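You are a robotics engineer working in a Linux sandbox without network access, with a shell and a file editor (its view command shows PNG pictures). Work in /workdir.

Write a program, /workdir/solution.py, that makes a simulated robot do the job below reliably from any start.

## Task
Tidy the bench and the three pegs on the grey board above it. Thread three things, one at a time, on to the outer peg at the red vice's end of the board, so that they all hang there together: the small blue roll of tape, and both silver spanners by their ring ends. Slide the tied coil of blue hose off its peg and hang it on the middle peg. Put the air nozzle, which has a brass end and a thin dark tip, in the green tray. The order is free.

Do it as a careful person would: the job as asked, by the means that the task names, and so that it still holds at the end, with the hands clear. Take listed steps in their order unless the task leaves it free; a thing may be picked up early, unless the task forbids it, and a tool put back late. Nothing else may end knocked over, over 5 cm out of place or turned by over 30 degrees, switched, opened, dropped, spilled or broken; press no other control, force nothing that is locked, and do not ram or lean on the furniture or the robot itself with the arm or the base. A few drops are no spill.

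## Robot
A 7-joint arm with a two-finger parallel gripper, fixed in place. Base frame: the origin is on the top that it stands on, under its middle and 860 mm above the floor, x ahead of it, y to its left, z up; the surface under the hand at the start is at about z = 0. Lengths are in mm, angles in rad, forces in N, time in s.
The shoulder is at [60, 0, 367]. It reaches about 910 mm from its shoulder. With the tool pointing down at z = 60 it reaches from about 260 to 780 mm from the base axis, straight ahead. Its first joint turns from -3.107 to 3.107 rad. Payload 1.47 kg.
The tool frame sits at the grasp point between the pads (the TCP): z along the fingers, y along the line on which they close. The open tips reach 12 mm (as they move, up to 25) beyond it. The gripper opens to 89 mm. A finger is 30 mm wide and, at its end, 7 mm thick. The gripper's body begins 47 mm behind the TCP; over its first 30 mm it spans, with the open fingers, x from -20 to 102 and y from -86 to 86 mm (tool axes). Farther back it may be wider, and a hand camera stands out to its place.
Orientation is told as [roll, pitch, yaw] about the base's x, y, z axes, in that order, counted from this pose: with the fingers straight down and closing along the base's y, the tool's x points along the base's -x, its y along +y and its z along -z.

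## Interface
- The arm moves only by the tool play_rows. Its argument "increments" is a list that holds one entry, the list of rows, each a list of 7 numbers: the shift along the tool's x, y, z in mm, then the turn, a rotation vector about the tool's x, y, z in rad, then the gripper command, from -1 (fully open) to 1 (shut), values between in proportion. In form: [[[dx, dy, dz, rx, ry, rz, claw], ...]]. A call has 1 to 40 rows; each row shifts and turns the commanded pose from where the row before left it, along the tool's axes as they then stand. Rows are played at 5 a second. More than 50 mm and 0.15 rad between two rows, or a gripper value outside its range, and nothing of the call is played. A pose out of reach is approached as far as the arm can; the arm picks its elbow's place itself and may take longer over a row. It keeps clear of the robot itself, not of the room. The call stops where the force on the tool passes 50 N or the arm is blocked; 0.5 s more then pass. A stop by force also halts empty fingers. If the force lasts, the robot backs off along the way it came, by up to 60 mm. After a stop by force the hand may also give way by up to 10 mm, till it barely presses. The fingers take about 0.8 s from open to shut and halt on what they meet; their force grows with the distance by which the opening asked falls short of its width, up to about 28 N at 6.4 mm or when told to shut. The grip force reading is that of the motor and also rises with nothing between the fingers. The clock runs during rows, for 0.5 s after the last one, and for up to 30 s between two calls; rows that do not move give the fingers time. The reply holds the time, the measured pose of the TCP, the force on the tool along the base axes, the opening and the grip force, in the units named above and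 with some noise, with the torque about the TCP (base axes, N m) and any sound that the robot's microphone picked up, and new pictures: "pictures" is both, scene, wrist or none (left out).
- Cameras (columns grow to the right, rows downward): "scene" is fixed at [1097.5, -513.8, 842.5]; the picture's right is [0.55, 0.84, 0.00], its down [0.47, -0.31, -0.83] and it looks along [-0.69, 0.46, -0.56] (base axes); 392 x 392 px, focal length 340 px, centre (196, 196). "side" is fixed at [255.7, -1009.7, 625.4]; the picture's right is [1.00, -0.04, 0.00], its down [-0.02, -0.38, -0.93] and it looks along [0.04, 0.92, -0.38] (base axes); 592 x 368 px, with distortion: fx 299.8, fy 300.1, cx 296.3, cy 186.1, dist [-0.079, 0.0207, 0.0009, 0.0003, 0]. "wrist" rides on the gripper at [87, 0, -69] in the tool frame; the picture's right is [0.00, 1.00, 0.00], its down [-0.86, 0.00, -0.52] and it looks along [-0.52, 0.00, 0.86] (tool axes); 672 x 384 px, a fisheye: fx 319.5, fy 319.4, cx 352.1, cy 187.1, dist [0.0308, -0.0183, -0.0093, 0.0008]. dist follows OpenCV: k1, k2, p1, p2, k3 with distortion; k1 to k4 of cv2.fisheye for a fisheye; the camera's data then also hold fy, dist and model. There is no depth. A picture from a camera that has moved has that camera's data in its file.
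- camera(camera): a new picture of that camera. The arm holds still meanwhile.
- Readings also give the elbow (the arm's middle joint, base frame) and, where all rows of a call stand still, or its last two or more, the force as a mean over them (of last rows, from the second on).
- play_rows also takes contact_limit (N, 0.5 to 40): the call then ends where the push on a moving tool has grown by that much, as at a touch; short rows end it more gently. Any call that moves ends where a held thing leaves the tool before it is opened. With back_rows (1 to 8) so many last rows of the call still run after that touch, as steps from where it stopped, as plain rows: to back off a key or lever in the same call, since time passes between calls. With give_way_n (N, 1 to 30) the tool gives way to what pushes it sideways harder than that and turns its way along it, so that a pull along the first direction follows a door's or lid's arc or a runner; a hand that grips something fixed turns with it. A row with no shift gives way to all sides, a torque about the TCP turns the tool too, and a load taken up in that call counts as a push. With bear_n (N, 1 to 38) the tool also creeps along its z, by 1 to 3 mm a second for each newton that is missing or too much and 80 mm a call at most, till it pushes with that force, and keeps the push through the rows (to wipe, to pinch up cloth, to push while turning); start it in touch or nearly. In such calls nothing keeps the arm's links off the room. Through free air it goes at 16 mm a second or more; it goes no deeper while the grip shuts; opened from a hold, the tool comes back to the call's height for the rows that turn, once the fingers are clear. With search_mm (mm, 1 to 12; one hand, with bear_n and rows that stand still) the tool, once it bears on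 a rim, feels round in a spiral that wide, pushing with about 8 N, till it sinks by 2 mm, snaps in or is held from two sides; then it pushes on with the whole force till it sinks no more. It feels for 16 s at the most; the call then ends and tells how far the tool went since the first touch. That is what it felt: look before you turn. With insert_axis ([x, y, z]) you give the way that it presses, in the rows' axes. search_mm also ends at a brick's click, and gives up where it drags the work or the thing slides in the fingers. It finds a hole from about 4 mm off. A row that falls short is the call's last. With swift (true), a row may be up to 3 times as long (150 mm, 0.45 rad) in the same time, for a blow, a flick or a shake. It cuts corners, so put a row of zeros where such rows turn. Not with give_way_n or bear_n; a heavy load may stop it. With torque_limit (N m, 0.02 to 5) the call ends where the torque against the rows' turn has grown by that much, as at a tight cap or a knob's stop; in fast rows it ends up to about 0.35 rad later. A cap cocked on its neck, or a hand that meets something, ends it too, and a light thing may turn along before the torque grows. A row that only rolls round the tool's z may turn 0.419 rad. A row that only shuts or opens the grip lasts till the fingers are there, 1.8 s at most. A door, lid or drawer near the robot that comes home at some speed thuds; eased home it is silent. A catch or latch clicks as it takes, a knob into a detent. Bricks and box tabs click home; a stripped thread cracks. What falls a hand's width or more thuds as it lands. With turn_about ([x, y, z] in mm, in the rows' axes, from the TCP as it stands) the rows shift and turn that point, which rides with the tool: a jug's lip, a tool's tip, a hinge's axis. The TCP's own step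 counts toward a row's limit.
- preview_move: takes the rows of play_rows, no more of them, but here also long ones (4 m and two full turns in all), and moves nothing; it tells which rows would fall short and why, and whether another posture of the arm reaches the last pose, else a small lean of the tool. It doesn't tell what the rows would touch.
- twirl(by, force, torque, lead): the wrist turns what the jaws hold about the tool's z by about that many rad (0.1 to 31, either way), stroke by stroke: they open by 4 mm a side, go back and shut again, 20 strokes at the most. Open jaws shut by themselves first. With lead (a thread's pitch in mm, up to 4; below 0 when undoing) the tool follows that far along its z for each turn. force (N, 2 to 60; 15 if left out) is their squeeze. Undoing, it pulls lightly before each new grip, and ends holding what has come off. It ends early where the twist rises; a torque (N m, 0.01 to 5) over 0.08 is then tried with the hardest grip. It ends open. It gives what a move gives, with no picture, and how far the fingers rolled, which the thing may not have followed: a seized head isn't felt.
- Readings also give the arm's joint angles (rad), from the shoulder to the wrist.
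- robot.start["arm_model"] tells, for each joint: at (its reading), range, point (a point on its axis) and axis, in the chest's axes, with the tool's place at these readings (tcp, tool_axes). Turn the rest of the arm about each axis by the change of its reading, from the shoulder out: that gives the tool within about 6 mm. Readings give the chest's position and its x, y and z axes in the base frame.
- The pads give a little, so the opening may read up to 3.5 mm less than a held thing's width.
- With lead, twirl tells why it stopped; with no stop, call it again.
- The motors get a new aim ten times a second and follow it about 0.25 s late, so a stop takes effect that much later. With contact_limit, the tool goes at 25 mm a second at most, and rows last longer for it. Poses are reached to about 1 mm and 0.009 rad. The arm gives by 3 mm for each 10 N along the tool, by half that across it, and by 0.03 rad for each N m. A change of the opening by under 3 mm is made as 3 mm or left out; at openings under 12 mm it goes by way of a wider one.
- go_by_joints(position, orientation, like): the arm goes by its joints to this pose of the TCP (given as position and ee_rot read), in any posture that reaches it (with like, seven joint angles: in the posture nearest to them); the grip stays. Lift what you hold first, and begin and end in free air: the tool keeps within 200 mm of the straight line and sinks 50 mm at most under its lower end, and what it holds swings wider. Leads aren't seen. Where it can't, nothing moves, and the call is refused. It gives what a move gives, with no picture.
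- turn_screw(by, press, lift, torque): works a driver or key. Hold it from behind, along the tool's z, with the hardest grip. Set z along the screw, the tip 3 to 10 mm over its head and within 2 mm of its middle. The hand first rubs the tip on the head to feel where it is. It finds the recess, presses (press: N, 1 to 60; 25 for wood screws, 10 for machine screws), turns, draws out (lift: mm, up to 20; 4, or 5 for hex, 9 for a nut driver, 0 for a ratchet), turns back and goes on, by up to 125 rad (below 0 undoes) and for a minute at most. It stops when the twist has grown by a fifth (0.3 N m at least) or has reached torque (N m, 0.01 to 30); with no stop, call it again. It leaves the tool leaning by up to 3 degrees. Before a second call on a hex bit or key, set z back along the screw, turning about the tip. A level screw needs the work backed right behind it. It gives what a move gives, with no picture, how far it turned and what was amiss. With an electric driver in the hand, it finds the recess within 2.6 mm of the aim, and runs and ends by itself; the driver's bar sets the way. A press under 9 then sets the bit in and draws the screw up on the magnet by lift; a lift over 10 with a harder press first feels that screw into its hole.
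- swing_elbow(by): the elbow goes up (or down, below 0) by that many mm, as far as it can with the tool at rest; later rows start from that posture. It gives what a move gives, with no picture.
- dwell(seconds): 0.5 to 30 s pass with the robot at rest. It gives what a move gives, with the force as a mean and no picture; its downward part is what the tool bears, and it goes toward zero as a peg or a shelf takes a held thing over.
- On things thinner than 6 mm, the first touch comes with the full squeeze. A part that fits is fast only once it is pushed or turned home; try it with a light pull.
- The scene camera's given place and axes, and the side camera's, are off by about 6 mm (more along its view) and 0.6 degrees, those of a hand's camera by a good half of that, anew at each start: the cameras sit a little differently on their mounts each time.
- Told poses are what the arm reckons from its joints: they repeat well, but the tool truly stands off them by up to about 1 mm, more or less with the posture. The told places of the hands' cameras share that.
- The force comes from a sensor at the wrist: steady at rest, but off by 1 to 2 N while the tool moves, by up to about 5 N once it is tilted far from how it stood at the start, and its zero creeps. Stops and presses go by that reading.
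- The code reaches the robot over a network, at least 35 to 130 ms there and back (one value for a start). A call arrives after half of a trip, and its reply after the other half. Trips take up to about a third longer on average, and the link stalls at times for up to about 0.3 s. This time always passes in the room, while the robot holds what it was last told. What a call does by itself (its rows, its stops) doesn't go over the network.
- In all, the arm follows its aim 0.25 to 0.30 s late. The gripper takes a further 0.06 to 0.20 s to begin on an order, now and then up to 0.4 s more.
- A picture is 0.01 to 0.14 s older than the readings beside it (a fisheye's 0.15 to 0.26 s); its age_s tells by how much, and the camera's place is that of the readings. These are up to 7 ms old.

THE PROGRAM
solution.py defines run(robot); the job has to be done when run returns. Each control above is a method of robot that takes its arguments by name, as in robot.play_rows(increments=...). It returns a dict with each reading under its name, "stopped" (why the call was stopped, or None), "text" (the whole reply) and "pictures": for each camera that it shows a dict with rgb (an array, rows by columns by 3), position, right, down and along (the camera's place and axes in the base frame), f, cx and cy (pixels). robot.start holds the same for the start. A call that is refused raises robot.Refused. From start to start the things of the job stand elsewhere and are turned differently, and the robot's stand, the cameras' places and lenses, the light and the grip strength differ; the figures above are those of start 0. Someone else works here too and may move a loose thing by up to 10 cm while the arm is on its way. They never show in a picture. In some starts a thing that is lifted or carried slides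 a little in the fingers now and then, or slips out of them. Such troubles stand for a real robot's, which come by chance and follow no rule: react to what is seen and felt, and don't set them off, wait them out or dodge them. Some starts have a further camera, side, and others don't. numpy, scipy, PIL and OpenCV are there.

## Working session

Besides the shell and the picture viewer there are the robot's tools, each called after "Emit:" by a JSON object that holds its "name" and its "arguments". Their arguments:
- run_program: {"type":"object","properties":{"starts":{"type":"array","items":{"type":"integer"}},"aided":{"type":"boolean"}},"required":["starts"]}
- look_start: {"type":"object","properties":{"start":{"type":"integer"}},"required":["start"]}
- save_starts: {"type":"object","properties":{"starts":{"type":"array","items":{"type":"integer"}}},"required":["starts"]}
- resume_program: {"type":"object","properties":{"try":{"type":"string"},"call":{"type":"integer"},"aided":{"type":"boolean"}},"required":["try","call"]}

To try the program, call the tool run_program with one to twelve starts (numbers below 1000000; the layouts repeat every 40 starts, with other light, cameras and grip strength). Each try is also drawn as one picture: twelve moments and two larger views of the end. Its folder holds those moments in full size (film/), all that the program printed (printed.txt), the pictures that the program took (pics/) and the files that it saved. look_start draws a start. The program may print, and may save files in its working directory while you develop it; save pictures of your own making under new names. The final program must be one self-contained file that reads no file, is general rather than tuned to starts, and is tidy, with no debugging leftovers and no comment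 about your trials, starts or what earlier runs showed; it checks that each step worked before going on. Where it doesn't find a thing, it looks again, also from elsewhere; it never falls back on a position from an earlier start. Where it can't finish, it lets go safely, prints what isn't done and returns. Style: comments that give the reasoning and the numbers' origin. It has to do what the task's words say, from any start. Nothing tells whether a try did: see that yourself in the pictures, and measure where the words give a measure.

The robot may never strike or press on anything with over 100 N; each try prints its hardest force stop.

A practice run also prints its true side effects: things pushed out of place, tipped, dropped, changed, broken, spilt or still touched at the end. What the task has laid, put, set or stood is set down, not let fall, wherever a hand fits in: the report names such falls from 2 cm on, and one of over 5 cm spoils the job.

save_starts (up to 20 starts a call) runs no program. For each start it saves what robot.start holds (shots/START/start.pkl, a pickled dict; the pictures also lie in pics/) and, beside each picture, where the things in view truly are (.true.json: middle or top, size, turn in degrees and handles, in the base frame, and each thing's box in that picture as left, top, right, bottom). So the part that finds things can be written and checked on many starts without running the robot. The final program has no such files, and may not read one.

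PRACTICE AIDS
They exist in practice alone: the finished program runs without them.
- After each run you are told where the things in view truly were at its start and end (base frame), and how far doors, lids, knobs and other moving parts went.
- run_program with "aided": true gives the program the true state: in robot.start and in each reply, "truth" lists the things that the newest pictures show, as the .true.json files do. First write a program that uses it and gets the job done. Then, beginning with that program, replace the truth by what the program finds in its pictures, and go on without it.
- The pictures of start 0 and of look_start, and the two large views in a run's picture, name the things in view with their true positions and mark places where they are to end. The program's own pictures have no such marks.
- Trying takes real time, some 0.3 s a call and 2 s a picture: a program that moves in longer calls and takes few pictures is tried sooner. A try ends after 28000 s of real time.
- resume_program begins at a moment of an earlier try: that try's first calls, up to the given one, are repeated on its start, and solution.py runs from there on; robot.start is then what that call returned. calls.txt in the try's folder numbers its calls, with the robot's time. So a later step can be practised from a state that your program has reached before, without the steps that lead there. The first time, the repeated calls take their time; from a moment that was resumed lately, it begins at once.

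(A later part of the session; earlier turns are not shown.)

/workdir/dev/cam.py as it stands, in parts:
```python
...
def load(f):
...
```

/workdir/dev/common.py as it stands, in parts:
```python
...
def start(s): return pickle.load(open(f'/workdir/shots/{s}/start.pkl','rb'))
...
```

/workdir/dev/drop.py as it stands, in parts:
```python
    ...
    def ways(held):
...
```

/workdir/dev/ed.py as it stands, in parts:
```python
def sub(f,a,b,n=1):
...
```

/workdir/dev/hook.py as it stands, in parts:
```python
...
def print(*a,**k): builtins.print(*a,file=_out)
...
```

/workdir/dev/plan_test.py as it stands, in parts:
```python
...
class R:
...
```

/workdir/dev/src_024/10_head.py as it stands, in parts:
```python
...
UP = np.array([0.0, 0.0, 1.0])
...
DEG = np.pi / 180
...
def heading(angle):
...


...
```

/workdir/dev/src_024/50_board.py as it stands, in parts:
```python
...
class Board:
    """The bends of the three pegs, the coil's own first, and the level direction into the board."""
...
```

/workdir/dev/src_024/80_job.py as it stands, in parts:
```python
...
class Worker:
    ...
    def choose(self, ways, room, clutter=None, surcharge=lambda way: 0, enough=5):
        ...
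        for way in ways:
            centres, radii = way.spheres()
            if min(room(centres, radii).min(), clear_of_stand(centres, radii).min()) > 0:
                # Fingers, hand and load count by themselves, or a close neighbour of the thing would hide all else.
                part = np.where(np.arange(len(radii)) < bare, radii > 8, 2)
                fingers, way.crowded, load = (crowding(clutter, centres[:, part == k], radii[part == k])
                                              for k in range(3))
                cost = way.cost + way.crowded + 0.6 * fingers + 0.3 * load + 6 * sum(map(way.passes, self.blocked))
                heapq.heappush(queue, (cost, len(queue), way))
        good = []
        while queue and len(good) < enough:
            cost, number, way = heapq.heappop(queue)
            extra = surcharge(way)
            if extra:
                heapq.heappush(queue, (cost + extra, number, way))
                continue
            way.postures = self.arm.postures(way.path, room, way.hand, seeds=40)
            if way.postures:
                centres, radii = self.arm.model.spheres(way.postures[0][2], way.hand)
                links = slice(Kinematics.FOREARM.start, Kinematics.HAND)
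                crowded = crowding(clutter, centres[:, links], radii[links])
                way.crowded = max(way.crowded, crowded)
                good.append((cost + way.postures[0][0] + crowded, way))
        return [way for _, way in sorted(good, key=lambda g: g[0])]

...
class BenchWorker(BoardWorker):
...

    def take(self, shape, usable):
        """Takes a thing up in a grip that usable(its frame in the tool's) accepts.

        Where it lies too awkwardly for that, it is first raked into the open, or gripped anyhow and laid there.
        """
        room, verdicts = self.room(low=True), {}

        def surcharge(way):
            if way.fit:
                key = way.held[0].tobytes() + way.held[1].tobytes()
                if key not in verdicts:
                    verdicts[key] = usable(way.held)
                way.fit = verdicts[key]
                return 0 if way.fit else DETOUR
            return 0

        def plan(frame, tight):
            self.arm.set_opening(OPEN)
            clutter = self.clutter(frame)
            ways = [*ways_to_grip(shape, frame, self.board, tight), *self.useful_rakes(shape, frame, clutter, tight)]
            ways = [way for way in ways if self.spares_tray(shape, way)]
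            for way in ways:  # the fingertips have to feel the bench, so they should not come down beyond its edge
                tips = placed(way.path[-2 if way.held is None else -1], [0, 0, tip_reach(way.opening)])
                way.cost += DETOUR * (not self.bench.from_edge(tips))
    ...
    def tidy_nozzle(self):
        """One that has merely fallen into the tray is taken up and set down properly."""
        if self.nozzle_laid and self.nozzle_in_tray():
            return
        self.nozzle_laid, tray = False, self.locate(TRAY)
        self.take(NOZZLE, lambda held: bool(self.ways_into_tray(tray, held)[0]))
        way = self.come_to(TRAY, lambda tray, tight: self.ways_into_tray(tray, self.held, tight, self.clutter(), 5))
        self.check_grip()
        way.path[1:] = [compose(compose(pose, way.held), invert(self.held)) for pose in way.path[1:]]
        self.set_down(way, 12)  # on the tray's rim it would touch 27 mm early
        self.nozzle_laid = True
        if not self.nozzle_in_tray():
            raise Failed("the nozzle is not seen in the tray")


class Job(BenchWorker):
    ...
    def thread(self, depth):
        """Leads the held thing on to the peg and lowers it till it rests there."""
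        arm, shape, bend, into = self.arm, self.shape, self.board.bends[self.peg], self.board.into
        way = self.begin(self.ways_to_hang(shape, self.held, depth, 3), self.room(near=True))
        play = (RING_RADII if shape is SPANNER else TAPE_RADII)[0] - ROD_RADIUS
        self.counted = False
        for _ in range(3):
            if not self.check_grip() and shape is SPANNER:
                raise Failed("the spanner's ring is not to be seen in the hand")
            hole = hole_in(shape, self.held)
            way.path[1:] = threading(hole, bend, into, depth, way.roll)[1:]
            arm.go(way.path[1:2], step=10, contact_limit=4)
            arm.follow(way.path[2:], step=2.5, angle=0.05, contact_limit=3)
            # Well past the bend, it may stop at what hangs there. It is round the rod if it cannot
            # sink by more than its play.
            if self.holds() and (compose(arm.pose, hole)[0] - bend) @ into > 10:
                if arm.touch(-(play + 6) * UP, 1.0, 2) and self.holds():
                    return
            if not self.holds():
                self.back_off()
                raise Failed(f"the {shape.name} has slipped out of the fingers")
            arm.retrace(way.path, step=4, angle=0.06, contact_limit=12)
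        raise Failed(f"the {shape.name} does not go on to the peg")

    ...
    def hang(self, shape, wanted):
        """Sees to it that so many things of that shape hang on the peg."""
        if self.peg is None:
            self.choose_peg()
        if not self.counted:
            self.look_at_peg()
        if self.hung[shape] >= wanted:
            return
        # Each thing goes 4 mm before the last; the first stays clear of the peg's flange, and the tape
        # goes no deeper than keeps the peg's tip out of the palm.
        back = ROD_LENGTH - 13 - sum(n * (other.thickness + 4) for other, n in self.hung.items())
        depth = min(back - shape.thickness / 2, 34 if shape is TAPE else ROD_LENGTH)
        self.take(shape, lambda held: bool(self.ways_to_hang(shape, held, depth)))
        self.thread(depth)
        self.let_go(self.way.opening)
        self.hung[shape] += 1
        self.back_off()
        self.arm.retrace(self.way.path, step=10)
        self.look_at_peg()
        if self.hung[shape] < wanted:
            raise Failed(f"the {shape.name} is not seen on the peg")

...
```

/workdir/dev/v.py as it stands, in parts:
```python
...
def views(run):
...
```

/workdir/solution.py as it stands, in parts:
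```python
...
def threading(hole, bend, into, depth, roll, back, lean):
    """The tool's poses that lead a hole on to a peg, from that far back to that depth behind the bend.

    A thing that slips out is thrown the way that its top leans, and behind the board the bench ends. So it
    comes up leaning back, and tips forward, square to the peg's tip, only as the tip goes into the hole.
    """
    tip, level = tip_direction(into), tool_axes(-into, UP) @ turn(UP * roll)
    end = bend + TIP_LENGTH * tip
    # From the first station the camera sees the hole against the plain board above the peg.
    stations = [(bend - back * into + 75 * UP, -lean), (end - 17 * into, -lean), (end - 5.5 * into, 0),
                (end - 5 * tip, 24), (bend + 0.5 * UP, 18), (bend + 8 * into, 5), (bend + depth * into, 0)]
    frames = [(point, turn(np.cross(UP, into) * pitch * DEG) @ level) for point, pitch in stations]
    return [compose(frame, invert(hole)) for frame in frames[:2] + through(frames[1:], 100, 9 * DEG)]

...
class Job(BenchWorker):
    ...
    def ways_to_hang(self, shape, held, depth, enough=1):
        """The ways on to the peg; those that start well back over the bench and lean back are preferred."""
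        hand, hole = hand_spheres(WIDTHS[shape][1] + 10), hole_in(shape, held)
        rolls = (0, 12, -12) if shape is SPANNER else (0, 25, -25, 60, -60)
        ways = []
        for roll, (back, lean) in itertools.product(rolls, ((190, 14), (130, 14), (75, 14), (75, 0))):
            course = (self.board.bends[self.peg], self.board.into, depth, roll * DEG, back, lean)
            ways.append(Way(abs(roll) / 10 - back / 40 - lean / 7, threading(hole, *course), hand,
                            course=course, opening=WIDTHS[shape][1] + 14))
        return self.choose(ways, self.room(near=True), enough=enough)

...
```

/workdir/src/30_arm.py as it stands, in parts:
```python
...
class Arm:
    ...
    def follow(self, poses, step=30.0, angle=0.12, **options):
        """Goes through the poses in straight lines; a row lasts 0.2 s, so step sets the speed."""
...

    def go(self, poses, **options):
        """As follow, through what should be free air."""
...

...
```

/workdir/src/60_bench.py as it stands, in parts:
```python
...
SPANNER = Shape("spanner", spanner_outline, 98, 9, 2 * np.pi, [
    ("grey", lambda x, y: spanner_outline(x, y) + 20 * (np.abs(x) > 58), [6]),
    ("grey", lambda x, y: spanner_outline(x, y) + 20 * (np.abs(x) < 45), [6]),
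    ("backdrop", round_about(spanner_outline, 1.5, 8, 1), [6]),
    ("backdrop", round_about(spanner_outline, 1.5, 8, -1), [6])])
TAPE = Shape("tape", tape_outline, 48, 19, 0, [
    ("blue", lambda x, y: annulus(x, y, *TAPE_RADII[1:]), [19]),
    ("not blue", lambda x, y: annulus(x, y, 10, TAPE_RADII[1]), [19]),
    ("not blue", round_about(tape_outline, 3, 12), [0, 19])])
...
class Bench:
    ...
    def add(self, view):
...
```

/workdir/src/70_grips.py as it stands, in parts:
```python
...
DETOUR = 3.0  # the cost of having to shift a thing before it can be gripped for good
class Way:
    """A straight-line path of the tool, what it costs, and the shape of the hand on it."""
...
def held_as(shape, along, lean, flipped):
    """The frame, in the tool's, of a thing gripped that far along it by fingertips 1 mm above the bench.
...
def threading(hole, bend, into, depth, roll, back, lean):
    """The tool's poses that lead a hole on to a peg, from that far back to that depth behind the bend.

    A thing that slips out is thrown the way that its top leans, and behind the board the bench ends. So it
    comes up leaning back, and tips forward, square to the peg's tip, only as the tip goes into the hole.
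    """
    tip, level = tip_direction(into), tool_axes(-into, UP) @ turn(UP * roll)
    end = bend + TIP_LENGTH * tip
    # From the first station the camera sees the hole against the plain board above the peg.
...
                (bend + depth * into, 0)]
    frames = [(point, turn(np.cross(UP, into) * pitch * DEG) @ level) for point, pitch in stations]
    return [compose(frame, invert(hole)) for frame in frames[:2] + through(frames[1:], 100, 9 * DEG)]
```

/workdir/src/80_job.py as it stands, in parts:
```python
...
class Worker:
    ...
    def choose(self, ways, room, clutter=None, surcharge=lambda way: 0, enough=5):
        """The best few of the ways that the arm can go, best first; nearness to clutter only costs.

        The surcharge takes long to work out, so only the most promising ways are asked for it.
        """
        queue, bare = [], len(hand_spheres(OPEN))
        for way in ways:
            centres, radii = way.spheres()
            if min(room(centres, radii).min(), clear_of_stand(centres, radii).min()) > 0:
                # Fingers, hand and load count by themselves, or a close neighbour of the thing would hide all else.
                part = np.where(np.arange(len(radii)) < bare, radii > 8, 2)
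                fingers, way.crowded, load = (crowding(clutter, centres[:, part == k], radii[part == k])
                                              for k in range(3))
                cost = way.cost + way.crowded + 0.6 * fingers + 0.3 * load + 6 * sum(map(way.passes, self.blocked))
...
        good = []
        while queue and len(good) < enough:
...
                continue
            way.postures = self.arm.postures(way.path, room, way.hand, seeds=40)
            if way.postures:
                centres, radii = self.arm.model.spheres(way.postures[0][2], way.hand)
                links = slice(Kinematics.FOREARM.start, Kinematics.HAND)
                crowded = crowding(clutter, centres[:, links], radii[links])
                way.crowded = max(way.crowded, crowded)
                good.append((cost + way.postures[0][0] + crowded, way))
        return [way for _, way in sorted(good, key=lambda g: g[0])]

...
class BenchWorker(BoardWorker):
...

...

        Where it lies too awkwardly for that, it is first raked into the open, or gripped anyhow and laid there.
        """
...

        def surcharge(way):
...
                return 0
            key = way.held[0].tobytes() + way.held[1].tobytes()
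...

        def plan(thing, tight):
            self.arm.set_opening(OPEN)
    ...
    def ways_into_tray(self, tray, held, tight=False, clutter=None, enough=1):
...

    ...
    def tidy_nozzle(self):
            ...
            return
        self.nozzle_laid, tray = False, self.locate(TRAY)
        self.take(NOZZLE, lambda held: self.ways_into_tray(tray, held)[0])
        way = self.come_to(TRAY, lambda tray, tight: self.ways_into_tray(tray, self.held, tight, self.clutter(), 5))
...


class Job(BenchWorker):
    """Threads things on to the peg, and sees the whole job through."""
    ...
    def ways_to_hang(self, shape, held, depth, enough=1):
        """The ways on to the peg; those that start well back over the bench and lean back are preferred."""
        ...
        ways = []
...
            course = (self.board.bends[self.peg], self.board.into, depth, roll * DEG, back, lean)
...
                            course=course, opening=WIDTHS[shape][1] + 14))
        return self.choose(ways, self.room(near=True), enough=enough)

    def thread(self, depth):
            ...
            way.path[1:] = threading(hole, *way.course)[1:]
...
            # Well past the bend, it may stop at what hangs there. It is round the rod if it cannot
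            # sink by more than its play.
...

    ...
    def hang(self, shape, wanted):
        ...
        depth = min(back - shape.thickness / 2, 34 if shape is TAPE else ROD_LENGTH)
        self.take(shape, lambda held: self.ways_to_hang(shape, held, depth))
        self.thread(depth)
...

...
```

Emit:
{"name": "run_program", "arguments": {"starts": [15,23,25,32,10,19,38,21], "aided": true}}

```text
start 15: the program ran to its end; ended at 780 s after 445 calls; force stops 0; side effects: spanner was dropped, not set down; picture: runs/027_start15/film.png
truly, at the start (base frame, mm): insulating tape middle [289.0, 12.0, 10.0], turned 151.0 degrees; right peg top [520.0, 580.0, 463.0], turned 0.0 degrees; spanner middle [262.0, 118.0, 4.0], turned -15.0 degrees; spanner middle [424.0, 158.0, 4.0], turned -118.0 degrees; tied hose coil middle [200.0, 582.0, 405.0], turned 0.0 degrees; middle peg top [360.0, 580.0, 463.0], turned 0.0 degrees; brass air nozzle middle [538.0, 353.0, 7.0], turned 11.0 degrees; green pass tray middle [665.0, 14.0, 15.0], turned 116.0 degrees
truly, at the end (base frame, mm): insulating tape middle [289.0, 12.0, 10.0], turned 151.0 degrees; right peg top [520.0, 580.0, 463.0], turned 0.0 degrees; spanner middle [263.0, 214.0, 4.0], turned -16.0 degrees; spanner middle [460.0, 318.0, 4.0], turned 68.0 degrees; tied hose coil middle [200.0, 582.0, 405.0], turned 0.0 degrees; middle peg top [360.0, 580.0, 463.0], turned 0.0 degrees; brass air nozzle middle [533.0, 338.0, 7.0], turned -13.0 degrees; green pass tray middle [665.0, 14.0, 15.0], turned 116.0 degrees; gauge plunger middle [390.0, 350.0, 125.0], slid to -0.0 (shut 0.0, open 40.0); steel setting disc middle [261.0, 250.0, 5.0], turned 0.0 degrees; hex key middle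 [50.0, 160.0, 3.0], turned 8.0 degrees; flat screwdriver middle [100.0, 290.0, 15.0], turned 3.0 degrees; throttle knob middle [160.0, 385.0, 41.0], turned to 90.0 degrees (shut -90.0, open 90.0); hand valve lever middle [63.0, 387.0, 94.0], turned to -20.0 degrees (shut -20.0, open 20.0); test cylinder rod middle [144.0, 460.0, 40.0], slid to 0.0 (shut 0.0, open 60.0); socket screw middle [-47.0, 247.0, 5.0], turned -33.0 degrees
truly, parts that move: gauge plunger slides from 0 (shut) to 40 (open) mm: -0 at the start, -0 to -0 on the way, -0 at the end; hand valve lever turns from -20 (shut) to 20 (open) degrees: -20 at the start, -20 to -20 on the way, -20 at the end; vice jaw slides from 0 (shut) to 80 (open) mm: -0 at the start, -0 to -0 on the way, 0 at the end; vice screw bar turns from 0 (shut) to 200 (open) degrees: -0 at the start, -0 to -0 on the way, 0 at the end; throttle knob turns from -90 (shut) to 90 (open) degrees: 90 at the start, 90 to 90 on the way, 90 at the end; test cylinder rod slides from 0 (shut) to 60 (open) mm: 0 at the start, 0 to 0 on the way, 0 at the end; blue release sleeve slides from 0 (shut) to 5 (open) mm: -0 at the start, -0 to -0 on the way, -0 at the end; red air valve lever turns from 90 (shut) to 0 (open) degrees: 0 at the start, 0 to 0 on the way, 0 at the end
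roll 70 pitch 0 f1 [[62, 76, 4]]
roll 88 pitch 15 f1 [[107, 134, 4]]
roll 50 pitch -10 f1 [[40, 125, 4]]
roll 88 pitch -10 f1 [[25, 106, 4]]
roll 0 pitch -14 f1 [[-135, -8, 4]]
roll 70 pitch 0 f1 [[-60, -57, 4]]
the fingers stand 0 mm apart, so they ha
 766.1  ! take(spanner ) Failed('the fingers stand 0 mm apart, so they have not got the spanner')
 780.2  END views 58 cpu 126

start 23: the program ran to its end; ended at 636 s after 298 calls; force stops 0; side effects: spanner was dropped, not set down; spanner was dropped, not set down; picture: runs/027_start23/film.png
truly, at the start (base frame, mm): insulating tape middle [396.0, -53.0, 10.0], turned -20.0 degrees; right peg top [570.0, 580.0, 463.0], turned 0.0 degrees; spanner middle [268.0, -9.0, 4.0], turned 78.0 degrees; spanner middle [556.0, 30.0, 4.0], turned 98.0 degrees; tied hose coil middle [250.0, 582.0, 405.0], turned 0.0 degrees; middle peg top [410.0, 580.0, 463.0], turned 0.0 degrees; brass air nozzle middle [607.0, 435.0, 7.0], turned 128.0 degrees; green pass tray middle [786.0, -82.0, 15.0], turned -38.0 degrees
truly, at the end (base frame, mm): insulating tape middle [396.0, -53.0, 10.0], turned -20.0 degrees; right peg top [570.0, 580.0, 463.0], turned 0.0 degrees; spanner middle [628.0, 448.0, 14.0], turned -119.0 degrees; spanner middle [708.0, 391.0, 4.0], turned 125.0 degrees; tied hose coil middle [250.0, 582.0, 405.0], turned 0.0 degrees; middle peg top [410.0, 580.0, 463.0], turned 0.0 degrees; brass air nozzle middle [612.0, 436.0, 7.0], turned 134.0 degrees; green pass tray middle [786.0, -82.0, 15.0], turned -38.0 degrees; gauge plunger middle [440.0, 350.0, 125.0], slid to -0.0 (shut 0.0, open 40.0); vice jaw middle [860.0, 470.0, 70.0], slid to -0.0 (shut 0.0, open 80.0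); blue rag middle [794.0, 199.0, 3.0], its own corners [[745.0, 140.0, 1.0], [750.0, 139.0, 3.0], [751.0, 141.0, 5.0], [746.0, 144.0, 6.0]], 27% lying open; vice screw bar middle [935.0, 470.0, 46.0], turned to -0.0 degrees (shut 0.0, open 200.0)
truly, parts that move: red air valve lever turns from 90 (shut) to 0 (open) degrees: 0 at the start, 0 to 0 on the way, 0 at the end; gauge plunger slides from 0 (shut) to 40 (open) mm: -0 at the start, -0 to -0 on the way, -0 at the end; hand valve lever turns from -20 (shut) to 20 (open) degrees: -20 at the start, -20 to -20 on the way, -20 at the end; vice jaw slides from 0 (shut) to 80 (open) mm: -0 at the start, -0 to -0 on the way, -0 at the end; vice screw bar turns from 0 (shut) to 200 (open) degrees: -0 at the start, -0 to -0 on the way, -0 at the end; throttle knob turns from -90 (shut) to 90 (open) degrees: 90 at the start, 90 to 90 on the way, 90 at the end; test cylinder rod slides from 0 (shut) to 60 (open) mm: 0 at the start, 0 to 0 on the way, 0 at the end
roll 88 pitch -10 f1 [[61, 108, 4]]
the fingers came down on something behin
the fingers stand 0 mm apart, so they ha
roll 0 pitch -14 f1 [[70, 56, 14]]
the spanner was never where it had been 
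 204.8   ! push(spanner Way(13.6 cr1.2 end=[628.9 370.5  25.4] z=[ 70.  43. -57.] x31 n=4 RAKE)) Failed('the fingers came down on something behind the spanner')
 385.5  ! take(spanner ) Failed('the fingers stand 0 mm apart, so they have not got the spanner')
 634.0  ! take(spanner ) Failed('the spanner was never where it had been seen')
 635.6  END views 51 cpu 135

start 25: the program ran to its end; ended at 606 s after 332 calls; force stops 0; side effects: spanner was dropped, not set down; picture: runs/027_start25/film.png
truly, at the start (base frame, mm): insulating tape middle [343.0, -84.0, 10.0], turned 162.0 degrees; right peg top [520.0, 580.0, 463.0], turned 0.0 degrees; spanner middle [205.0, 127.0, 4.0], turned -144.0 degrees; spanner middle [393.0, 215.0, 4.0], turned -36.0 degrees; tied hose coil middle [200.0, 582.0, 405.0], turned 0.0 degrees; middle peg top [360.0, 580.0, 463.0], turned 0.0 degrees; brass air nozzle middle [544.0, 512.0, 7.0], turned 48.0 degrees; green pass tray middle [749.0, 28.0, 15.0], turned -65.0 degrees
truly, at the end (base frame, mm): insulating tape middle [343.0, -84.0, 10.0], turned 162.0 degrees; right peg top [520.0, 580.0, 463.0], turned 0.0 degrees; spanner middle [205.0, 127.0, 4.0], turned -144.0 degrees; spanner middle [622.0, 365.0, 4.0], turned -66.0 degrees; tied hose coil middle [200.0, 582.0, 405.0], turned 0.0 degrees; middle peg top [360.0, 580.0, 463.0], turned 0.0 degrees; brass air nozzle middle [530.0, 525.0, 7.0], turned 43.0 degrees; green pass tray middle [749.0, 28.0, 15.0], turned -65.0 degrees; gauge plunger middle [390.0, 350.0, 125.0], slid to -0.0 (shut 0.0, open 40.0); vice jaw middle [810.0, 470.0, 70.0], slid to -0.0 (shut 0.0, open 80.0); blue rag middle [744.0, 198.0, 3.0], its own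 corners [[696.0, 137.0, 1.0], [702.0, 136.0, 3.0], [702.0, 139.0, 5.0], [697.0, 142.0, 6.0]], 27% lying open; vice screw bar middle [885.0, 470.0, 46.0], turned to -0.0 degrees (shut 0.0, open 200.0)
truly, parts that move: gauge plunger slides from 0 (shut) to 40 (open) mm: -0 at the start, -0 to -0 on the way, -0 at the end; hand valve lever turns from -20 (shut) to 20 (open) degrees: -20 at the start, -20 to -20 on the way, -20 at the end; vice jaw slides from 0 (shut) to 80 (open) mm: -0 at the start, -0 to -0 on the way, -0 at the end; throttle knob turns from -90 (shut) to 90 (open) degrees: 90 at the start, 90 to 90 on the way, 90 at the end; test cylinder rod slides from 0 (shut) to 60 (open) mm: 0 at the start, 0 to 0 on the way, 0 at the end; vice screw bar turns from 0 (shut) to 200 (open) degrees: -0 at the start, -0 to -0 on the way, -0 at the end
roll 88 pitch -10 f1 [[-44, 175, 4]]
roll 0 pitch -14 f1 [[-107, -2, 4]]
roll 70 pitch 0 f1 [[93, -69, 4]]
the held thing left the tool; the comman
stopped in row 6: the held thing left th
stopped in row 5: the held thing left th
 475.2  ! begin() Failed('the held thing left the tool; the commanded pose is now the measured one')
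 526.6  ! take(spanner ) Failed('stopped in row 6: the held thing left the tool; the commanded pose is now the measured one')
 586.3  ! take(spanner ) Failed('stopped in row 5: the held thing left the tool; the commanded pose is now the measured one')
 606.0  END views 47 cpu 117

start 32: the program ran to its end; ended at 481 s after 298 calls; force stops 0; side effects: spanner was dropped, not set down; spanner was dropped, not set down; picture: runs/027_start32/film.png
truly, at the start (base frame, mm): insulating tape middle [337.0, -67.0, 10.0], turned -126.0 degrees; right peg top [470.0, 580.0, 463.0], turned 0.0 degrees; spanner middle [219.0, 145.0, 4.0], turned 27.0 degrees; spanner middle [469.0, 156.0, 4.0], turned 50.0 degrees; tied hose coil middle [150.0, 582.0, 405.0], turned 0.0 degrees; middle peg top [310.0, 580.0, 463.0], turned 0.0 degrees; brass air nozzle middle [564.0, 320.0, 7.0], turned 78.0 degrees; green pass tray middle [508.0, -15.0, 15.0], turned -39.0 degrees
truly, at the end (base frame, mm): insulating tape middle [337.0, -67.0, 10.0], turned -126.0 degrees; right peg top [470.0, 580.0, 463.0], turned 0.0 degrees; spanner middle [677.0, 359.0, 20.0], turned 121.0 degrees; spanner middle [389.0, 403.0, 32.0], turned 131.0 degrees; tied hose coil middle [150.0, 582.0, 405.0], turned 0.0 degrees; middle peg top [310.0, 580.0, 463.0], turned 0.0 degrees; brass air nozzle middle [564.0, 320.0, 7.0], turned 78.0 degrees; green pass tray middle [508.0, -15.0, 15.0], turned -39.0 degrees; gauge plunger middle [340.0, 350.0, 125.0], slid to -0.0 (shut 0.0, open 40.0); throttle knob middle [110.0, 385.0, 41.0], turned to 90.0 degrees (shut -90.0, open 90.0); test cylinder rod middle [94.0, 460.0, 40.0], slid to 0.0 (shut 0.0, open 60.0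); hand valve lever middle [13.0, 387.0, 94.0], turned to -20.0 degrees (shut -20.0, open 20.0); steel setting disc middle [290.0, 250.0, 5.0], turned 0.0 degrees; flat screwdriver middle [50.0, 290.0, 15.0], turned 3.0 degrees; red air valve lever middle [-150.0, 512.0, 195.0], turned to 0.0 degrees (shut 90.0, open 0.0)
truly, parts that move: gauge plunger slides from 0 (shut) to 40 (open) mm: -0 at the start, -0 to -0 on the way, -0 at the end; hand valve lever turns from -20 (shut) to 20 (open) degrees: -20 at the start, -20 to -20 on the way, -20 at the end; vice jaw slides from 0 (shut) to 80 (open) mm: -0 at the start, -0 to -0 on the way, -0 at the end; throttle knob turns from -90 (shut) to 90 (open) degrees: 90 at the start, 90 to 90 on the way, 90 at the end; test cylinder rod slides from 0 (shut) to 60 (open) mm: 0 at the start, 0 to 0 on the way, 0 at the end; red air valve lever turns from 90 (shut) to 0 (open) degrees: 0 at the start, 0 to 0 on the way, 0 at the end; vice screw bar turns from 0 (shut) to 200 (open) degrees: -0 at the start, -0 to -0 on the way, -0 at the end
roll 88 pitch -10 f1 [[54, -19, 4]]
roll 0 pitch -14 f1 [[-81, -38, 4]]
roll 70 pitch 0 f0 [[22, -80, 32]]
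roll 88 pitch 15 f0 [[-21, 208, 20]]
 476.9  END views 43 cpu 92

start 10: the program ran to its end; ended at 805 s after 471 calls; force stops 0; side effects: spanner was dropped, not set down; picture: runs/027_start10/film.png
truly, at the start (base frame, mm): insulating tape middle [408.0, -64.0, 10.0], turned -144.0 degrees; right peg top [520.0, 580.0, 463.0], turned 0.0 degrees; spanner middle [274.0, 65.0, 4.0], turned 145.0 degrees; spanner middle [568.0, 79.0, 4.0], turned -33.0 degrees; tied hose coil middle [200.0, 582.0, 405.0], turned 0.0 degrees; middle peg top [360.0, 580.0, 463.0], turned 0.0 degrees; brass air nozzle middle [451.0, 435.0, 7.0], turned 96.0 degrees; green pass tray middle [674.0, -81.0, 15.0], turned 35.0 degrees
truly, at the end (base frame, mm): insulating tape middle [408.0, -64.0, 10.0], turned -144.0 degrees; right peg top [520.0, 580.0, 463.0], turned 0.0 degrees; spanner middle [274.0, 65.0, 4.0], turned 145.0 degrees; spanner middle [647.0, 393.0, 4.0], turned 92.0 degrees; tied hose coil middle [200.0, 582.0, 405.0], turned 0.0 degrees; middle peg top [360.0, 580.0, 463.0], turned 0.0 degrees; brass air nozzle middle [469.0, 432.0, 7.0], turned 76.0 degrees; green pass tray middle [674.0, -81.0, 15.0], turned 35.0 degrees; gauge plunger middle [390.0, 350.0, 125.0], slid to -0.0 (shut 0.0, open 40.0); steel setting disc middle [300.0, 221.0, 5.0], turned 0.0 degrees; throttle knob middle [160.0, 385.0, 41.0], turned to 90.0 degrees (shut -90.0, open 90.0); vice jaw middle [810.0, 470.0, 70.0], slid to -0.0 (shut 0.0, open 80.0); blue rag middle [744.0, 199.0, 3.0], its own corners [[695.0, 140.0, 1.0], [700.0, 139.0, 3.0], [701.0, 141.0, 5.0], [696.0, 144.0, 6.0]], 27% lying open
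truly, parts that move: gauge plunger slides from 0 (shut) to 40 (open) mm: -0 at the start, -0 to -0 on the way, -0 at the end; hand valve lever turns from -20 (shut) to 20 (open) degrees: -20 at the start, -20 to -20 on the way, -20 at the end; vice jaw slides from 0 (shut) to 80 (open) mm: -0 at the start, -0 to -0 on the way, -0 at the end; vice screw bar turns from 0 (shut) to 200 (open) degrees: -0 at the start, -0 to -0 on the way, -0 at the end; throttle knob turns from -90 (shut) to 90 (open) degrees: 90 at the start, 90 to 90 on the way, 90 at the end; test cylinder rod slides from 0 (shut) to 60 (open) mm: 0 at the start, 0 to 0 on the way, 0 at the end; red air valve lever turns from 90 (shut) to 0 (open) degrees: 0 at the start, 0 to 0 on the way, 0 at the end
the fingers stand 0 mm apart, so they ha
roll 88 pitch -10 f1 [[-9, 41, 4]]
roll 0 pitch -14 f1 [[-70, 49, 4]]
roll 70 pitch 0 f1 [[-21, -31, 4]]
the fingers came down on something behin
roll 88 pitch 15 f1 [[206, -4, 4]]
roll 50 pitch -10 f1 [[15, 129, 4]]
 150.9  ! take(spanner ) Failed('the fingers stand 0 mm apart, so they have not got the spanner')
 438.1   ! push(spanner Way(6.3 cr0.0 end=[554.2 344.3  27.3] z=[-49.   8. -87.] x-10 n=4 RAKE)) Failed('the fingers came down on something behind the spanner')
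 800.8  END views 56 cpu 96

start 19: the program ran to its end; ended at 778 s after 402 calls; force stops 0; side effects: spanner was dropped, not set down; spanner was dropped, not set down; picture: runs/027_start19/film.png
truly, at the start (base frame, mm): insulating tape middle [318.0, -50.0, 10.0], turned 15.0 degrees; right peg top [520.0, 580.0, 463.0], turned 0.0 degrees; spanner middle [238.0, 89.0, 4.0], turned 88.0 degrees; spanner middle [490.0, 215.0, 4.0], turned 168.0 degrees; tied hose coil middle [200.0, 582.0, 405.0], turned 0.0 degrees; middle peg top [360.0, 580.0, 463.0], turned 0.0 degrees; brass air nozzle middle [624.0, 81.0, 7.0], turned -143.0 degrees; green pass tray middle [704.0, -45.0, 15.0], turned 94.0 degrees
truly, at the end (base frame, mm): insulating tape middle [318.0, -50.0, 10.0], turned 15.0 degrees; right peg top [520.0, 580.0, 463.0], turned 0.0 degrees; spanner middle [776.0, 288.0, 3.0], turned -30.0 degrees; spanner middle [425.0, 594.0, 3.0], turned -74.0 degrees; tied hose coil middle [200.0, 582.0, 405.0], turned 0.0 degrees; middle peg top [360.0, 580.0, 463.0], turned 0.0 degrees; brass air nozzle middle [624.0, 81.0, 7.0], turned -143.0 degrees; green pass tray middle [704.0, -45.0, 15.0], turned 94.0 degrees; gauge plunger middle [390.0, 350.0, 125.0], slid to -0.0 (shut 0.0, open 40.0); throttle knob middle [160.0, 385.0, 41.0], turned to 90.0 degrees (shut -90.0, open 90.0); steel setting disc middle [300.0, 215.0, 5.0], turned 0.0 degrees; test cylinder rod middle [144.0, 460.0, 40.0], slid to 0.0 (shut 0.0, open 60.0); hand valve lever middle [63.0, 387.0, 94.0], turned to -20.0 degrees (shut -20.0, open 20.0)
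truly, parts that move: gauge plunger slides from 0 (shut) to 40 (open) mm: -0 at the start, -0 to -0 on the way, -0 at the end; hand valve lever turns from -20 (shut) to 20 (open) degrees: -20 at the start, -20 to -20 on the way, -20 at the end; vice jaw slides from 0 (shut) to 80 (open) mm: -0 at the start, -0 to -0 on the way, -0 at the end; throttle knob turns from -90 (shut) to 90 (open) degrees: 90 at the start, 90 to 90 on the way, 90 at the end; test cylinder rod slides from 0 (shut) to 60 (open) mm: 0 at the start, 0 to 0 on the way, 0 at the end; blue release sleeve slides from 0 (shut) to 5 (open) mm: -0 at the start, -0 to -0 on the way, -0 at the end; red air valve lever turns from 90 (shut) to 0 (open) degrees: 0 at the start, 0 to 0 on the way, 0 at the end; vice screw bar turns from 0 (shut) to 200 (open) degrees: -0 at the start, -0 to -0 on the way, -0 at the end
the held thing left the tool; the comman
roll 88 pitch -10 f1 [[45, -40, 4]]
roll 0 pitch -14 f1 [[-123, -4, 4]]
roll 70 pitch 0 f1 [[154, 58, 4]]
roll 88 pitch 15 f1 [[215, -96, 3]]
the fingers stand 0 mm apart, so they ha
the fingers came down on something behin
 164.0  ! begin() Failed('the held thing left the tool; the commanded pose is now the measured one')
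 716.6  ! take(spanner ) Failed('the fingers stand 0 mm apart, so they have not got the spanner')
 764.5   ! push(spanner Way(7.3 cr8.5 end=[374.6 515.4  26.7] z=[ 54.  45. -71.] x40 n=4 RAKE)) Failed('the fingers came down on something behind the spanner')
 777.6  END views 59 cpu 143

start 38: the program ran to its end; ended at 669 s after 347 calls; force stops 0; side effects: spanner was dropped, not set down; spanner was dropped, not set down; picture: runs/027_start38/film.png
truly, at the start (base frame, mm): insulating tape middle [310.0, -86.0, 10.0], turned 60.0 degrees; right peg top [520.0, 580.0, 463.0], turned 0.0 degrees; spanner middle [225.0, 136.0, 4.0], turned -14.0 degrees; spanner middle [523.0, 91.0, 4.0], turned 164.0 degrees; tied hose coil middle [200.0, 582.0, 405.0], turned 0.0 degrees; middle peg top [360.0, 580.0, 463.0], turned 0.0 degrees; brass air nozzle middle [485.0, 539.0, 7.0], turned -171.0 degrees; green pass tray middle [426.0, -88.0, 15.0], turned -174.0 degrees
truly, at the end (base frame, mm): insulating tape middle [310.0, -86.0, 10.0], turned 60.0 degrees; right peg top [520.0, 580.0, 463.0], turned 0.0 degrees; spanner middle [526.0, 393.0, 12.0], turned 52.0 degrees; spanner middle [525.0, 510.0, 4.0], turned 19.0 degrees; tied hose coil middle [200.0, 582.0, 405.0], turned 0.0 degrees; middle peg top [360.0, 580.0, 463.0], turned 0.0 degrees; brass air nozzle middle [502.0, 489.0, 7.0], turned -162.0 degrees; green pass tray middle [426.0, -88.0, 15.0], turned -174.0 degrees; gauge plunger middle [390.0, 350.0, 125.0], slid to -0.0 (shut 0.0, open 40.0); vice jaw middle [810.0, 470.0, 70.0], slid to -0.0 (shut 0.0, open 80.0)
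truly, parts that move: gauge plunger slides from 0 (shut) to 40 (open) mm: -0 at the start, -0 to -0 on the way, -0 at the end; hand valve lever turns from -20 (shut) to 20 (open) degrees: -20 at the start, -20 to -20 on the way, -20 at the end; vice jaw slides from 0 (shut) to 80 (open) mm: -0 at the start, -0 to -0 on the way, -0 at the end; throttle knob turns from -90 (shut) to 90 (open) degrees: 90 at the start, 90 to 90 on the way, 90 at the end; test cylinder rod slides from 0 (shut) to 60 (open) mm: 0 at the start, 0 to 0 on the way, 0 at the end; vice screw bar turns from 0 (shut) to 200 (open) degrees: -0 at the start, -0 to -0 on the way, -0 at the end; red air valve lever turns from 90 (shut) to 0 (open) degrees: 0 at the start, 0 to 0 on the way, 0 at the end
roll 70 pitch 0 f1 [[-10, 32, 4]]
roll 88 pitch 15 f1 [[195, -12, 4]]
the fingers stand 0 mm apart, so they ha
roll 50 pitch -10 f1 [[26, 62, 4]]
roll 88 pitch -10 f0 [[13, 4, 12]]
the fingers stand 25 mm apart, so they h
the fingers stand 27 mm apart, so they h
 354.6  ! take(spanner ) Failed('the fingers stand 0 mm apart, so they have not got the spanner')
 594.1  ! take(spanner ) Failed('the fingers stand 25 mm apart, so they have not got the spanner')
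 652.0  ! take(spanner ) Failed('the fingers stand 27 mm apart, so they have not got the spanner')
 668.6  END views 49 cpu 84

start 21: the program ran to its end; ended at 682 s after 420 calls; force stops 0; side effects: spanner was dropped, not set down; spanner was dropped, not set down; picture: runs/027_start21/film.png
truly, at the start (base frame, mm): insulating tape middle [434.0, 14.0, 10.0], turned -71.0 degrees; right peg top [570.0, 580.0, 463.0], turned 0.0 degrees; spanner middle [244.0, 107.0, 4.0], turned -168.0 degrees; spanner middle [471.0, 207.0, 4.0], turned -65.0 degrees; tied hose coil middle [250.0, 582.0, 405.0], turned 0.0 degrees; middle peg top [410.0, 580.0, 463.0], turned 0.0 degrees; brass air nozzle middle [662.0, 286.0, 7.0], turned -143.0 degrees; green pass tray middle [629.0, 7.0, 15.0], turned 21.0 degrees
truly, at the end (base frame, mm): insulating tape middle [434.0, 14.0, 10.0], turned -71.0 degrees; right peg top [570.0, 580.0, 463.0], turned 0.0 degrees; spanner middle [671.0, 437.0, 10.0], turned -107.0 degrees; spanner middle [736.0, 422.0, 16.0], turned 150.0 degrees; tied hose coil middle [250.0, 582.0, 405.0], turned 0.0 degrees; middle peg top [410.0, 580.0, 463.0], turned 0.0 degrees; brass air nozzle middle [668.0, 279.0, 7.0], turned -137.0 degrees; green pass tray middle [629.0, 7.0, 15.0], turned 21.0 degrees; gauge plunger middle [440.0, 350.0, 125.0], slid to -0.0 (shut 0.0, open 40.0); steel setting disc middle [297.0, 250.0, 5.0], turned 0.0 degrees; throttle knob middle [210.0, 385.0, 41.0], turned to 90.0 degrees (shut -90.0, open 90.0); vice jaw middle [860.0, 470.0, 70.0], slid to -0.0 (shut 0.0, open 80.0); blue rag middle [794.0, 199.0, 3.0], its own corners [[745.0, 140.0, 1.0], [750.0, 139.0, 3.0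], [751.0, 141.0, 5.0], [746.0, 144.0, 6.0]], 27% lying open; test cylinder rod middle [194.0, 460.0, 40.0], slid to 0.0 (shut 0.0, open 60.0)
truly, parts that move: gauge plunger slides from 0 (shut) to 40 (open) mm: -0 at the start, -0 to -0 on the way, -0 at the end; hand valve lever turns from -20 (shut) to 20 (open) degrees: -20 at the start, -20 to -20 on the way, -20 at the end; vice jaw slides from 0 (shut) to 80 (open) mm: -0 at the start, -0 to -0 on the way, -0 at the end; throttle knob turns from -90 (shut) to 90 (open) degrees: 90 at the start, 90 to 90 on the way, 90 at the end; test cylinder rod slides from 0 (shut) to 60 (open) mm: 0 at the start, 0 to 0 on the way, 0 at the end; blue release sleeve slides from 0 (shut) to 5 (open) mm: -0 at the start, -0 to -0 on the way, -0 at the end; red air valve lever turns from 90 (shut) to 0 (open) degrees: 0 at the start, 0 to 0 on the way, 0 at the end; vice screw bar turns from 0 (shut) to 200 (open) degrees: -0 at the start, -0 to -0 on the way, -0 at the end
roll 88 pitch 15 f1 [[86, -127, 24]]
roll 50 pitch -10 f1 [[-47, 66, 7]]
roll 88 pitch -10 f1 [[37, 165, 15]]
the spanner has slipped out of the finge
roll 0 pitch -14 f1 [[102, -37, 4]]
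roll 70 pitch 0 f1 [[17, 43, 8]]
roll 88 pitch 15 f1 [[56, 102, 10]]
 676.6  END views 56 cpu 103
```

```bash
cd /workdir; cat dev/ed.py; cat > dev/e.py <<'E'
exec(open('/workdir/dev/ed.py').read())
J='src/80_job.py'; G='src/70_grips.py'
sub(J,'''                heapq.heappush(queue, (cost, len(queue), way))
        good = []
        while queue and len(good) < enough:
            cost, number, way = heapq.heappop(queue)
            extra = surcharge(way)
            if extra:
                heapq.heappush(queue, (cost + extra, number, way))
                continue
''','''                heapq.heappush(queue, (cost, len(queue), way, False))
        good = []
        while queue and len(good) < enough:
            cost, number, way, asked = heapq.heappop(queue)
            if not asked:
                heapq.heappush(queue, (cost + surcharge(way), number, way, True))
                continue
''')
sub(J,'''    def take(self, shape, usable):
        """Takes a thing up in a grip that usable(its frame in the tool's) accepts.

        Where it lies too awkwardly for that, it is first raked into the open, or gripped anyhow and laid there.
        """
        room, verdicts = self.room(low=True), {}

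        def surcharge(way):
            if way.fit:
                key = way.held[0].tobytes() + way.held[1].tobytes()
                if key not in verdicts:
                    verdicts[key] = usable(way.held)
                way.fit = verdicts[key]
                return 0 if way.fit else DETOUR
            return 0
''','''    def take(self, shape, sequels):
        """Takes a thing up in a grip for which sequels(its frame in the tool's) gives a way to go on.

        Where it lies too awkwardly for that, it is first raked into the open, or gripped anyhow and laid there.
        """
        room, known = self.room(low=True), {}

        def surcharge(way):
            if not way.fit:
                return 0
            key = way.held[0].tobytes() + way.held[1].tobytes()
            if key not in known:
                known[key] = sequels(way.held)
            way.fit = bool(known[key])
            return min(known[key][0].cost, DETOUR - 0.5) if way.fit else DETOUR
''')
sub(J,'lambda held: bool(self.ways_into_tray(tray, held)[0])','lambda held: self.ways_into_tray(tray, held)[0]')
sub(J,'lambda held: bool(self.ways_to_hang(shape, held, depth))','lambda held: self.ways_to_hang(shape, held, depth)')
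sub(J,'''        for roll, (back, lean) in itertools.product(rolls, ((190, 14), (130, 14), (75, 14), (75, 0))):
            course = (self.board.bends[self.peg], self.board.into, depth, roll * DEG, back, lean)
            ways.append(Way(abs(roll) / 10 - back / 40 - lean / 7, threading(hole, *course), hand,
''','''        for roll, back, lean in itertools.product(rolls, (190, 130, 75), (14, 7, 0)):
            course = (self.board.bends[self.peg], self.board.into, depth, roll * DEG, back, lean)
            ways.append(Way(abs(roll) / 10 + (190 - back) / 50 + (14 - lean) / 4, threading(hole, *course), hand,
''')
sub(J,'''            arm.go(way.path[1:2], step=10, contact_limit=4)
            arm.follow(way.path[2:], step=2.5, angle=0.05, contact_limit=3)
''','''            arm.go(way.path[1:2], step=15)
            arm.go(way.path[2:3], step=5, contact_limit=4)
            arm.follow(way.path[3:], step=2.5, angle=0.05, contact_limit=3)
''')
sub(G,'''    stations = [(bend - back * into + 75 * UP, -lean), (end - 17 * into, -lean), (end - 5.5 * into, 0),
                (end - 5 * tip, 24), (bend + 0.5 * UP, 18), (bend + 8 * into, 5), (bend + depth * into, 0)]
''','''    stations = [(bend - back * into + 75 * UP, -lean), (end - 45 * into + 15 * UP, -lean), (end - 17 * into, -lean),
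                (end - 5.5 * into, 0), (end - 5 * tip, 24), (bend + 0.5 * UP, 18), (bend + 8 * into, 5),
                (bend + depth * into, 0)]
''')
E
python3 dev/e.py; cat > dev/t.py <<'E'
exec(open('/workdir/dev/plan_test.py').read().split("if __name__")[0])
done=set()
for s in range(40):
    T={}
    for f in glob.glob(f'/workdir/shots/*/pics/*.true.json'):
        if int(f.split('/')[3])%40==s:
            for t in json.load(open(f))['things']: T[t['name']]=t
    t=T.get('right peg') or T['middle peg']; a=t['yaw']*DEG; into=heading(a+np.pi/2); ac=heading(a)
    p=np.array(t['top'])+(0 if 'right peg' in T else 160*ac)-35*into-3*UP
    key=(round(t['yaw']),round(p@ac/10))
    if key in done: continue
    done.add(key)
    r=R(); r.start=start(s); J=Job(r); J.board=Board([p-320*ac,p-160*ac,p],into); J.peg=2; out=[]
    for shape,al,lean in ((SPANNER,20,0),(SPANNER,35,0),(SPANNER,5,0),(SPANNER,20,15),(SPANNER,35,15),(SPANNER,20,-15),(SPANNER,20,30),(TAPE,0,0),(TAPE,0,15),(TAPE,0,-15),(TAPE,0,30),(TAPE,0,-30)):
        t0=time.time(); W=J.ways_to_hang(shape,held_as(shape,al,lean*DEG,0),52 if shape is SPANNER else 21)
        out.append(('%d/%d'%W[0].course[-2:]+'r'*(W[0].course[3]!=0) if W else '-').ljust(7)+'%.1f '%(time.time()-t0))
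    print('%2d'%s,*out,flush=True)
E
python3 dev/t.py
```

```text
def sub(f,a,b,n=1):
    f='/workdir/src/'+f if '/' not in f else f
    s=open(f).read(); assert s.count(a)>=1,(f,a); open(f,'w').write(s.replace(a,b) if n==0 else s.replace(a,b,n))
def cut(f,a,b,new):
    f='/workdir/src/'+f if '/' not in f else f
    s=open(f).read(); i=s.index(a); j=s.index(b,i+1) if b else len(s); open(f,'w').write(s[:i]+new+s[j:])
 0 190/14 0.1  190/14 0.1  190/14 0.1  190/7  0.2  190/14 0.1  190/14 0.1  -      0.5  190/14 0.1  190/14 0.1  190/14 0.1  190/7  0.2  190/14 0.1 
 1 190/14 0.1  190/14 0.1  190/14 0.1  190/7  0.3  190/14 0.1  190/14 0.1  -      0.5  190/14 0.1  190/14 0.1  190/14 0.1  190/7  0.2  190/14 0.1 
 2 190/14 0.1  190/14 0.1  190/14 0.1  190/7  0.3  190/14 0.1  190/14 0.1  -      0.5  190/14 0.1  190/14 0.1  190/14 0.1  190/7  0.2  190/14 0.1 
 5 190/14 0.1  190/14 0.1  190/14 0.1  130/7  0.4  190/14 0.1  190/14 0.1  -      0.5  190/14 0.1  190/14 0.1  190/14 0.1  190/7  0.2  190/14 0.1 
10 190/14 0.1  190/14 0.1  190/14 0.1  190/7  0.3  190/14 0.1  190/14 0.1  -      0.5  190/14 0.1  190/14 0.1  190/14 0.1  190/7  0.2  190/14 0.1 
11 130/14 0.1  190/14 0.1  190/14 0.1  190/7  0.2  190/14 0.1  190/14 0.1  -      0.5  190/14 0.1  190/14 0.1  190/14 0.1  190/7  0.2  190/14 0.1 
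12 190/14 0.1  190/14 0.1  190/14 0.1  190/7  0.2  190/14 0.1  190/14 0.1  -      0.5  190/14 0.1  190/14 0.1  190/14 0.1  190/7  0.2  190/14 0.1 
17 190/14 0.1  190/14 0.1  190/14 0.1  190/7  0.2  190/14 0.1  190/14 0.1  -      0.4  190/14 0.1  190/14 0.1  190/14 0.1  190/7  0.2  190/14 0.1 
27 130/14 0.1  130/14 0.1  130/14 0.1  75/7   0.6  75/14r 0.6  190/14 0.1  -      0.5  190/14 0.1  130/14 0.1  190/14 0.1  75/7   0.4  190/14 0.1 
34 190/14 0.1  190/14 0.1  190/14 0.1  130/7  0.4  190/14 0.1  190/14 0.1  -      0.5  190/14 0.1  190/14 0.1  190/14 0.1  190/7  0.2  190/14 0.1 
```

```bash
cd /workdir; for x in "62 431" "46 390" "72 451"; do set -- $x; sed -n "$(($2-1)),$(($2+1))p" runs/024_start$1/calls.txt; grep -E "seen|spot| ! |round" runs/024_start$1/log.txt | cut -c1-210 | awk -v T=$(sed -n "$2p" runs/024_start$1/calls.txt | awk '{print $2}') '$1+0<T+40' | grep -E "seen|spot" | tail -4; ls shots/$1 2>/dev/null; done; python3 -c "
import pickle
V=pickle.load(open('/workdir/runs/024_start62/views.pkl','rb'))
print(V[0].keys()); print([(round(v['time']),v['tag']) for v in V][:70])"
```

```text
430 754.9 s go_by_joints
431 756.4 s play_rows
432 761.6 s go_by_joints
 627.4    spot tape [544.  408.7   0. ]/0 -> [545.4 408.3   0. ]/0 0.89
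 638.3    spot tape [545.4 408.3   0. ]/0 -> [545.  408.6   0. ]/0 0.93
 692.4    spot tape [458.8 407.7   0. ]/0 -> [460.3 407.1   0. ]/0 0.90
 704.4    spot tape [460.3 407.1   0. ]/0 -> [459.9 406.9   0. ]/0 0.93
389 717.0 s go_by_joints
390 717.8 s play_rows
391 723.0 s go_by_joints
 528.6    spot spanner [352.  122.4   0. ]/1 -> [351.3 120.    0. ]/1 0.91
 540.9    spot spanner [351.3 120.    0. ]/1 -> [349.3 120.5   0. ]/1 0.86
 639.1    spot tape [361.  -75.2   0. ]/0 -> [360.6 -77.2   0. ]/0 0.88
 650.2    spot tape [360.6 -77.2   0. ]/0 -> [359.4 -76.8   0. ]/0 0.93
450 806.1 s go_by_joints
451 807.0 s play_rows
452 812.1 s go_by_joints
 664.3    spot spanner [200.8 175.8   0. ]/-161 -> [202.9 177.    0. ]/-161 0.81
 733.9    spot spanner [217.9 177.8   0. ]/-158 -> [217.8 175.6   0. ]/-158 0.90
 745.8    spot spanner [217.8 175.6   0. ]/-158 -> [218.2 176.4   0. ]/-158 0.92
Not done: both spanners on the peg (the spanner was never where it had been seen)
dict_keys(['tag', 'picture', 'pose', 'opening', 'mount', 'gains', 'held', 'truth', 'time', 'board'])
[(1, 'find_board'), (9, 'find_board'), (13, 'find_board'), (18, 'find_board/measure_peg'), (22, 'find_board/measure_peg'), (28, 'find_board/measure_peg'), (32, 'find_board/measure_peg'), (39, 'find_board/measure_peg'), (46, 'find_board/measure_peg'), (49, 'find_board/measure_peg'), (57, 'move_coil/look_at_coil'), (61, 'move_coil/look_at_coil'), (85, 'move_coil'), (100, 'move_coil/look_at_coil'), (103, 'move_coil/look_at_coil'), (112, 'survey'), (120, 'survey'), (126, 'survey'), (133, 'survey'), (142, 'survey'), (150, 'survey'), (169, 'tidy_nozzle/take'), (182, 'tidy_nozzle/take'), (218, 'recover'), (235, 'tidy_nozzle/take'), (248, 'tidy_nozzle/take'), (261, 'tidy_nozzle/take'), (270, 'tidy_nozzle'), (280, 'tidy_nozzle'),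 (281, 'tidy_nozzle'), (299, 'tidy_nozzle/nozzle_in_tray'), (312, 'hang/take'), (324, 'hang/take'), (338, 'hang/take'), (366, 'hang/thread'), (405, 'hang'), (419, 'hang/take'), (431, 'hang/take'), (449, 'hang/take'), (470, 'hang/thread'), (500, 'hang'), (511, 'hang/take'), (522, 'hang/take'), (536, 'hang/take'), (551, 'recover'), (574, 'hang/take'), (585, 'hang/take'), (599, 'hang/take'), (614, 'recover'), (627, 'hang/take'), (638, 'hang/take'), (653, 'hang/take'), (673, 'recover'), (692, 'hang/take'), (704, 'hang/take'), (720, 'hang/take'), (737, 'recover'), (748, 'recover'), (756, 'recover'), (770, 'hang/take'), (783, 'hang/take'), (792, 'hang/take'), (800, 'hang/take/survey'), (806, 'hang/take/survey'), (813, 'hang/take/survey'), (822, 'hang/take/survey'), (831, 'hang/take/survey'), (839, 'hang/take/survey'), (854, 'hang/take/survey'), (860, 'hang/take/survey')]
```

Emit:
{"name": "save_starts", "arguments": {"starts": [62,46,72]}}

```text
shots/62: start.pkl, pics/000_scene.true.json, pics/000_wrist.true.json, pics/000_side.true.json
shots/46: start.pkl, pics/000_scene.true.json, pics/000_wrist.true.json, pics/000_side.true.json
shots/72: start.pkl, pics/000_scene.true.json, pics/000_wrist.true.json, pics/000_side.true.json
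```

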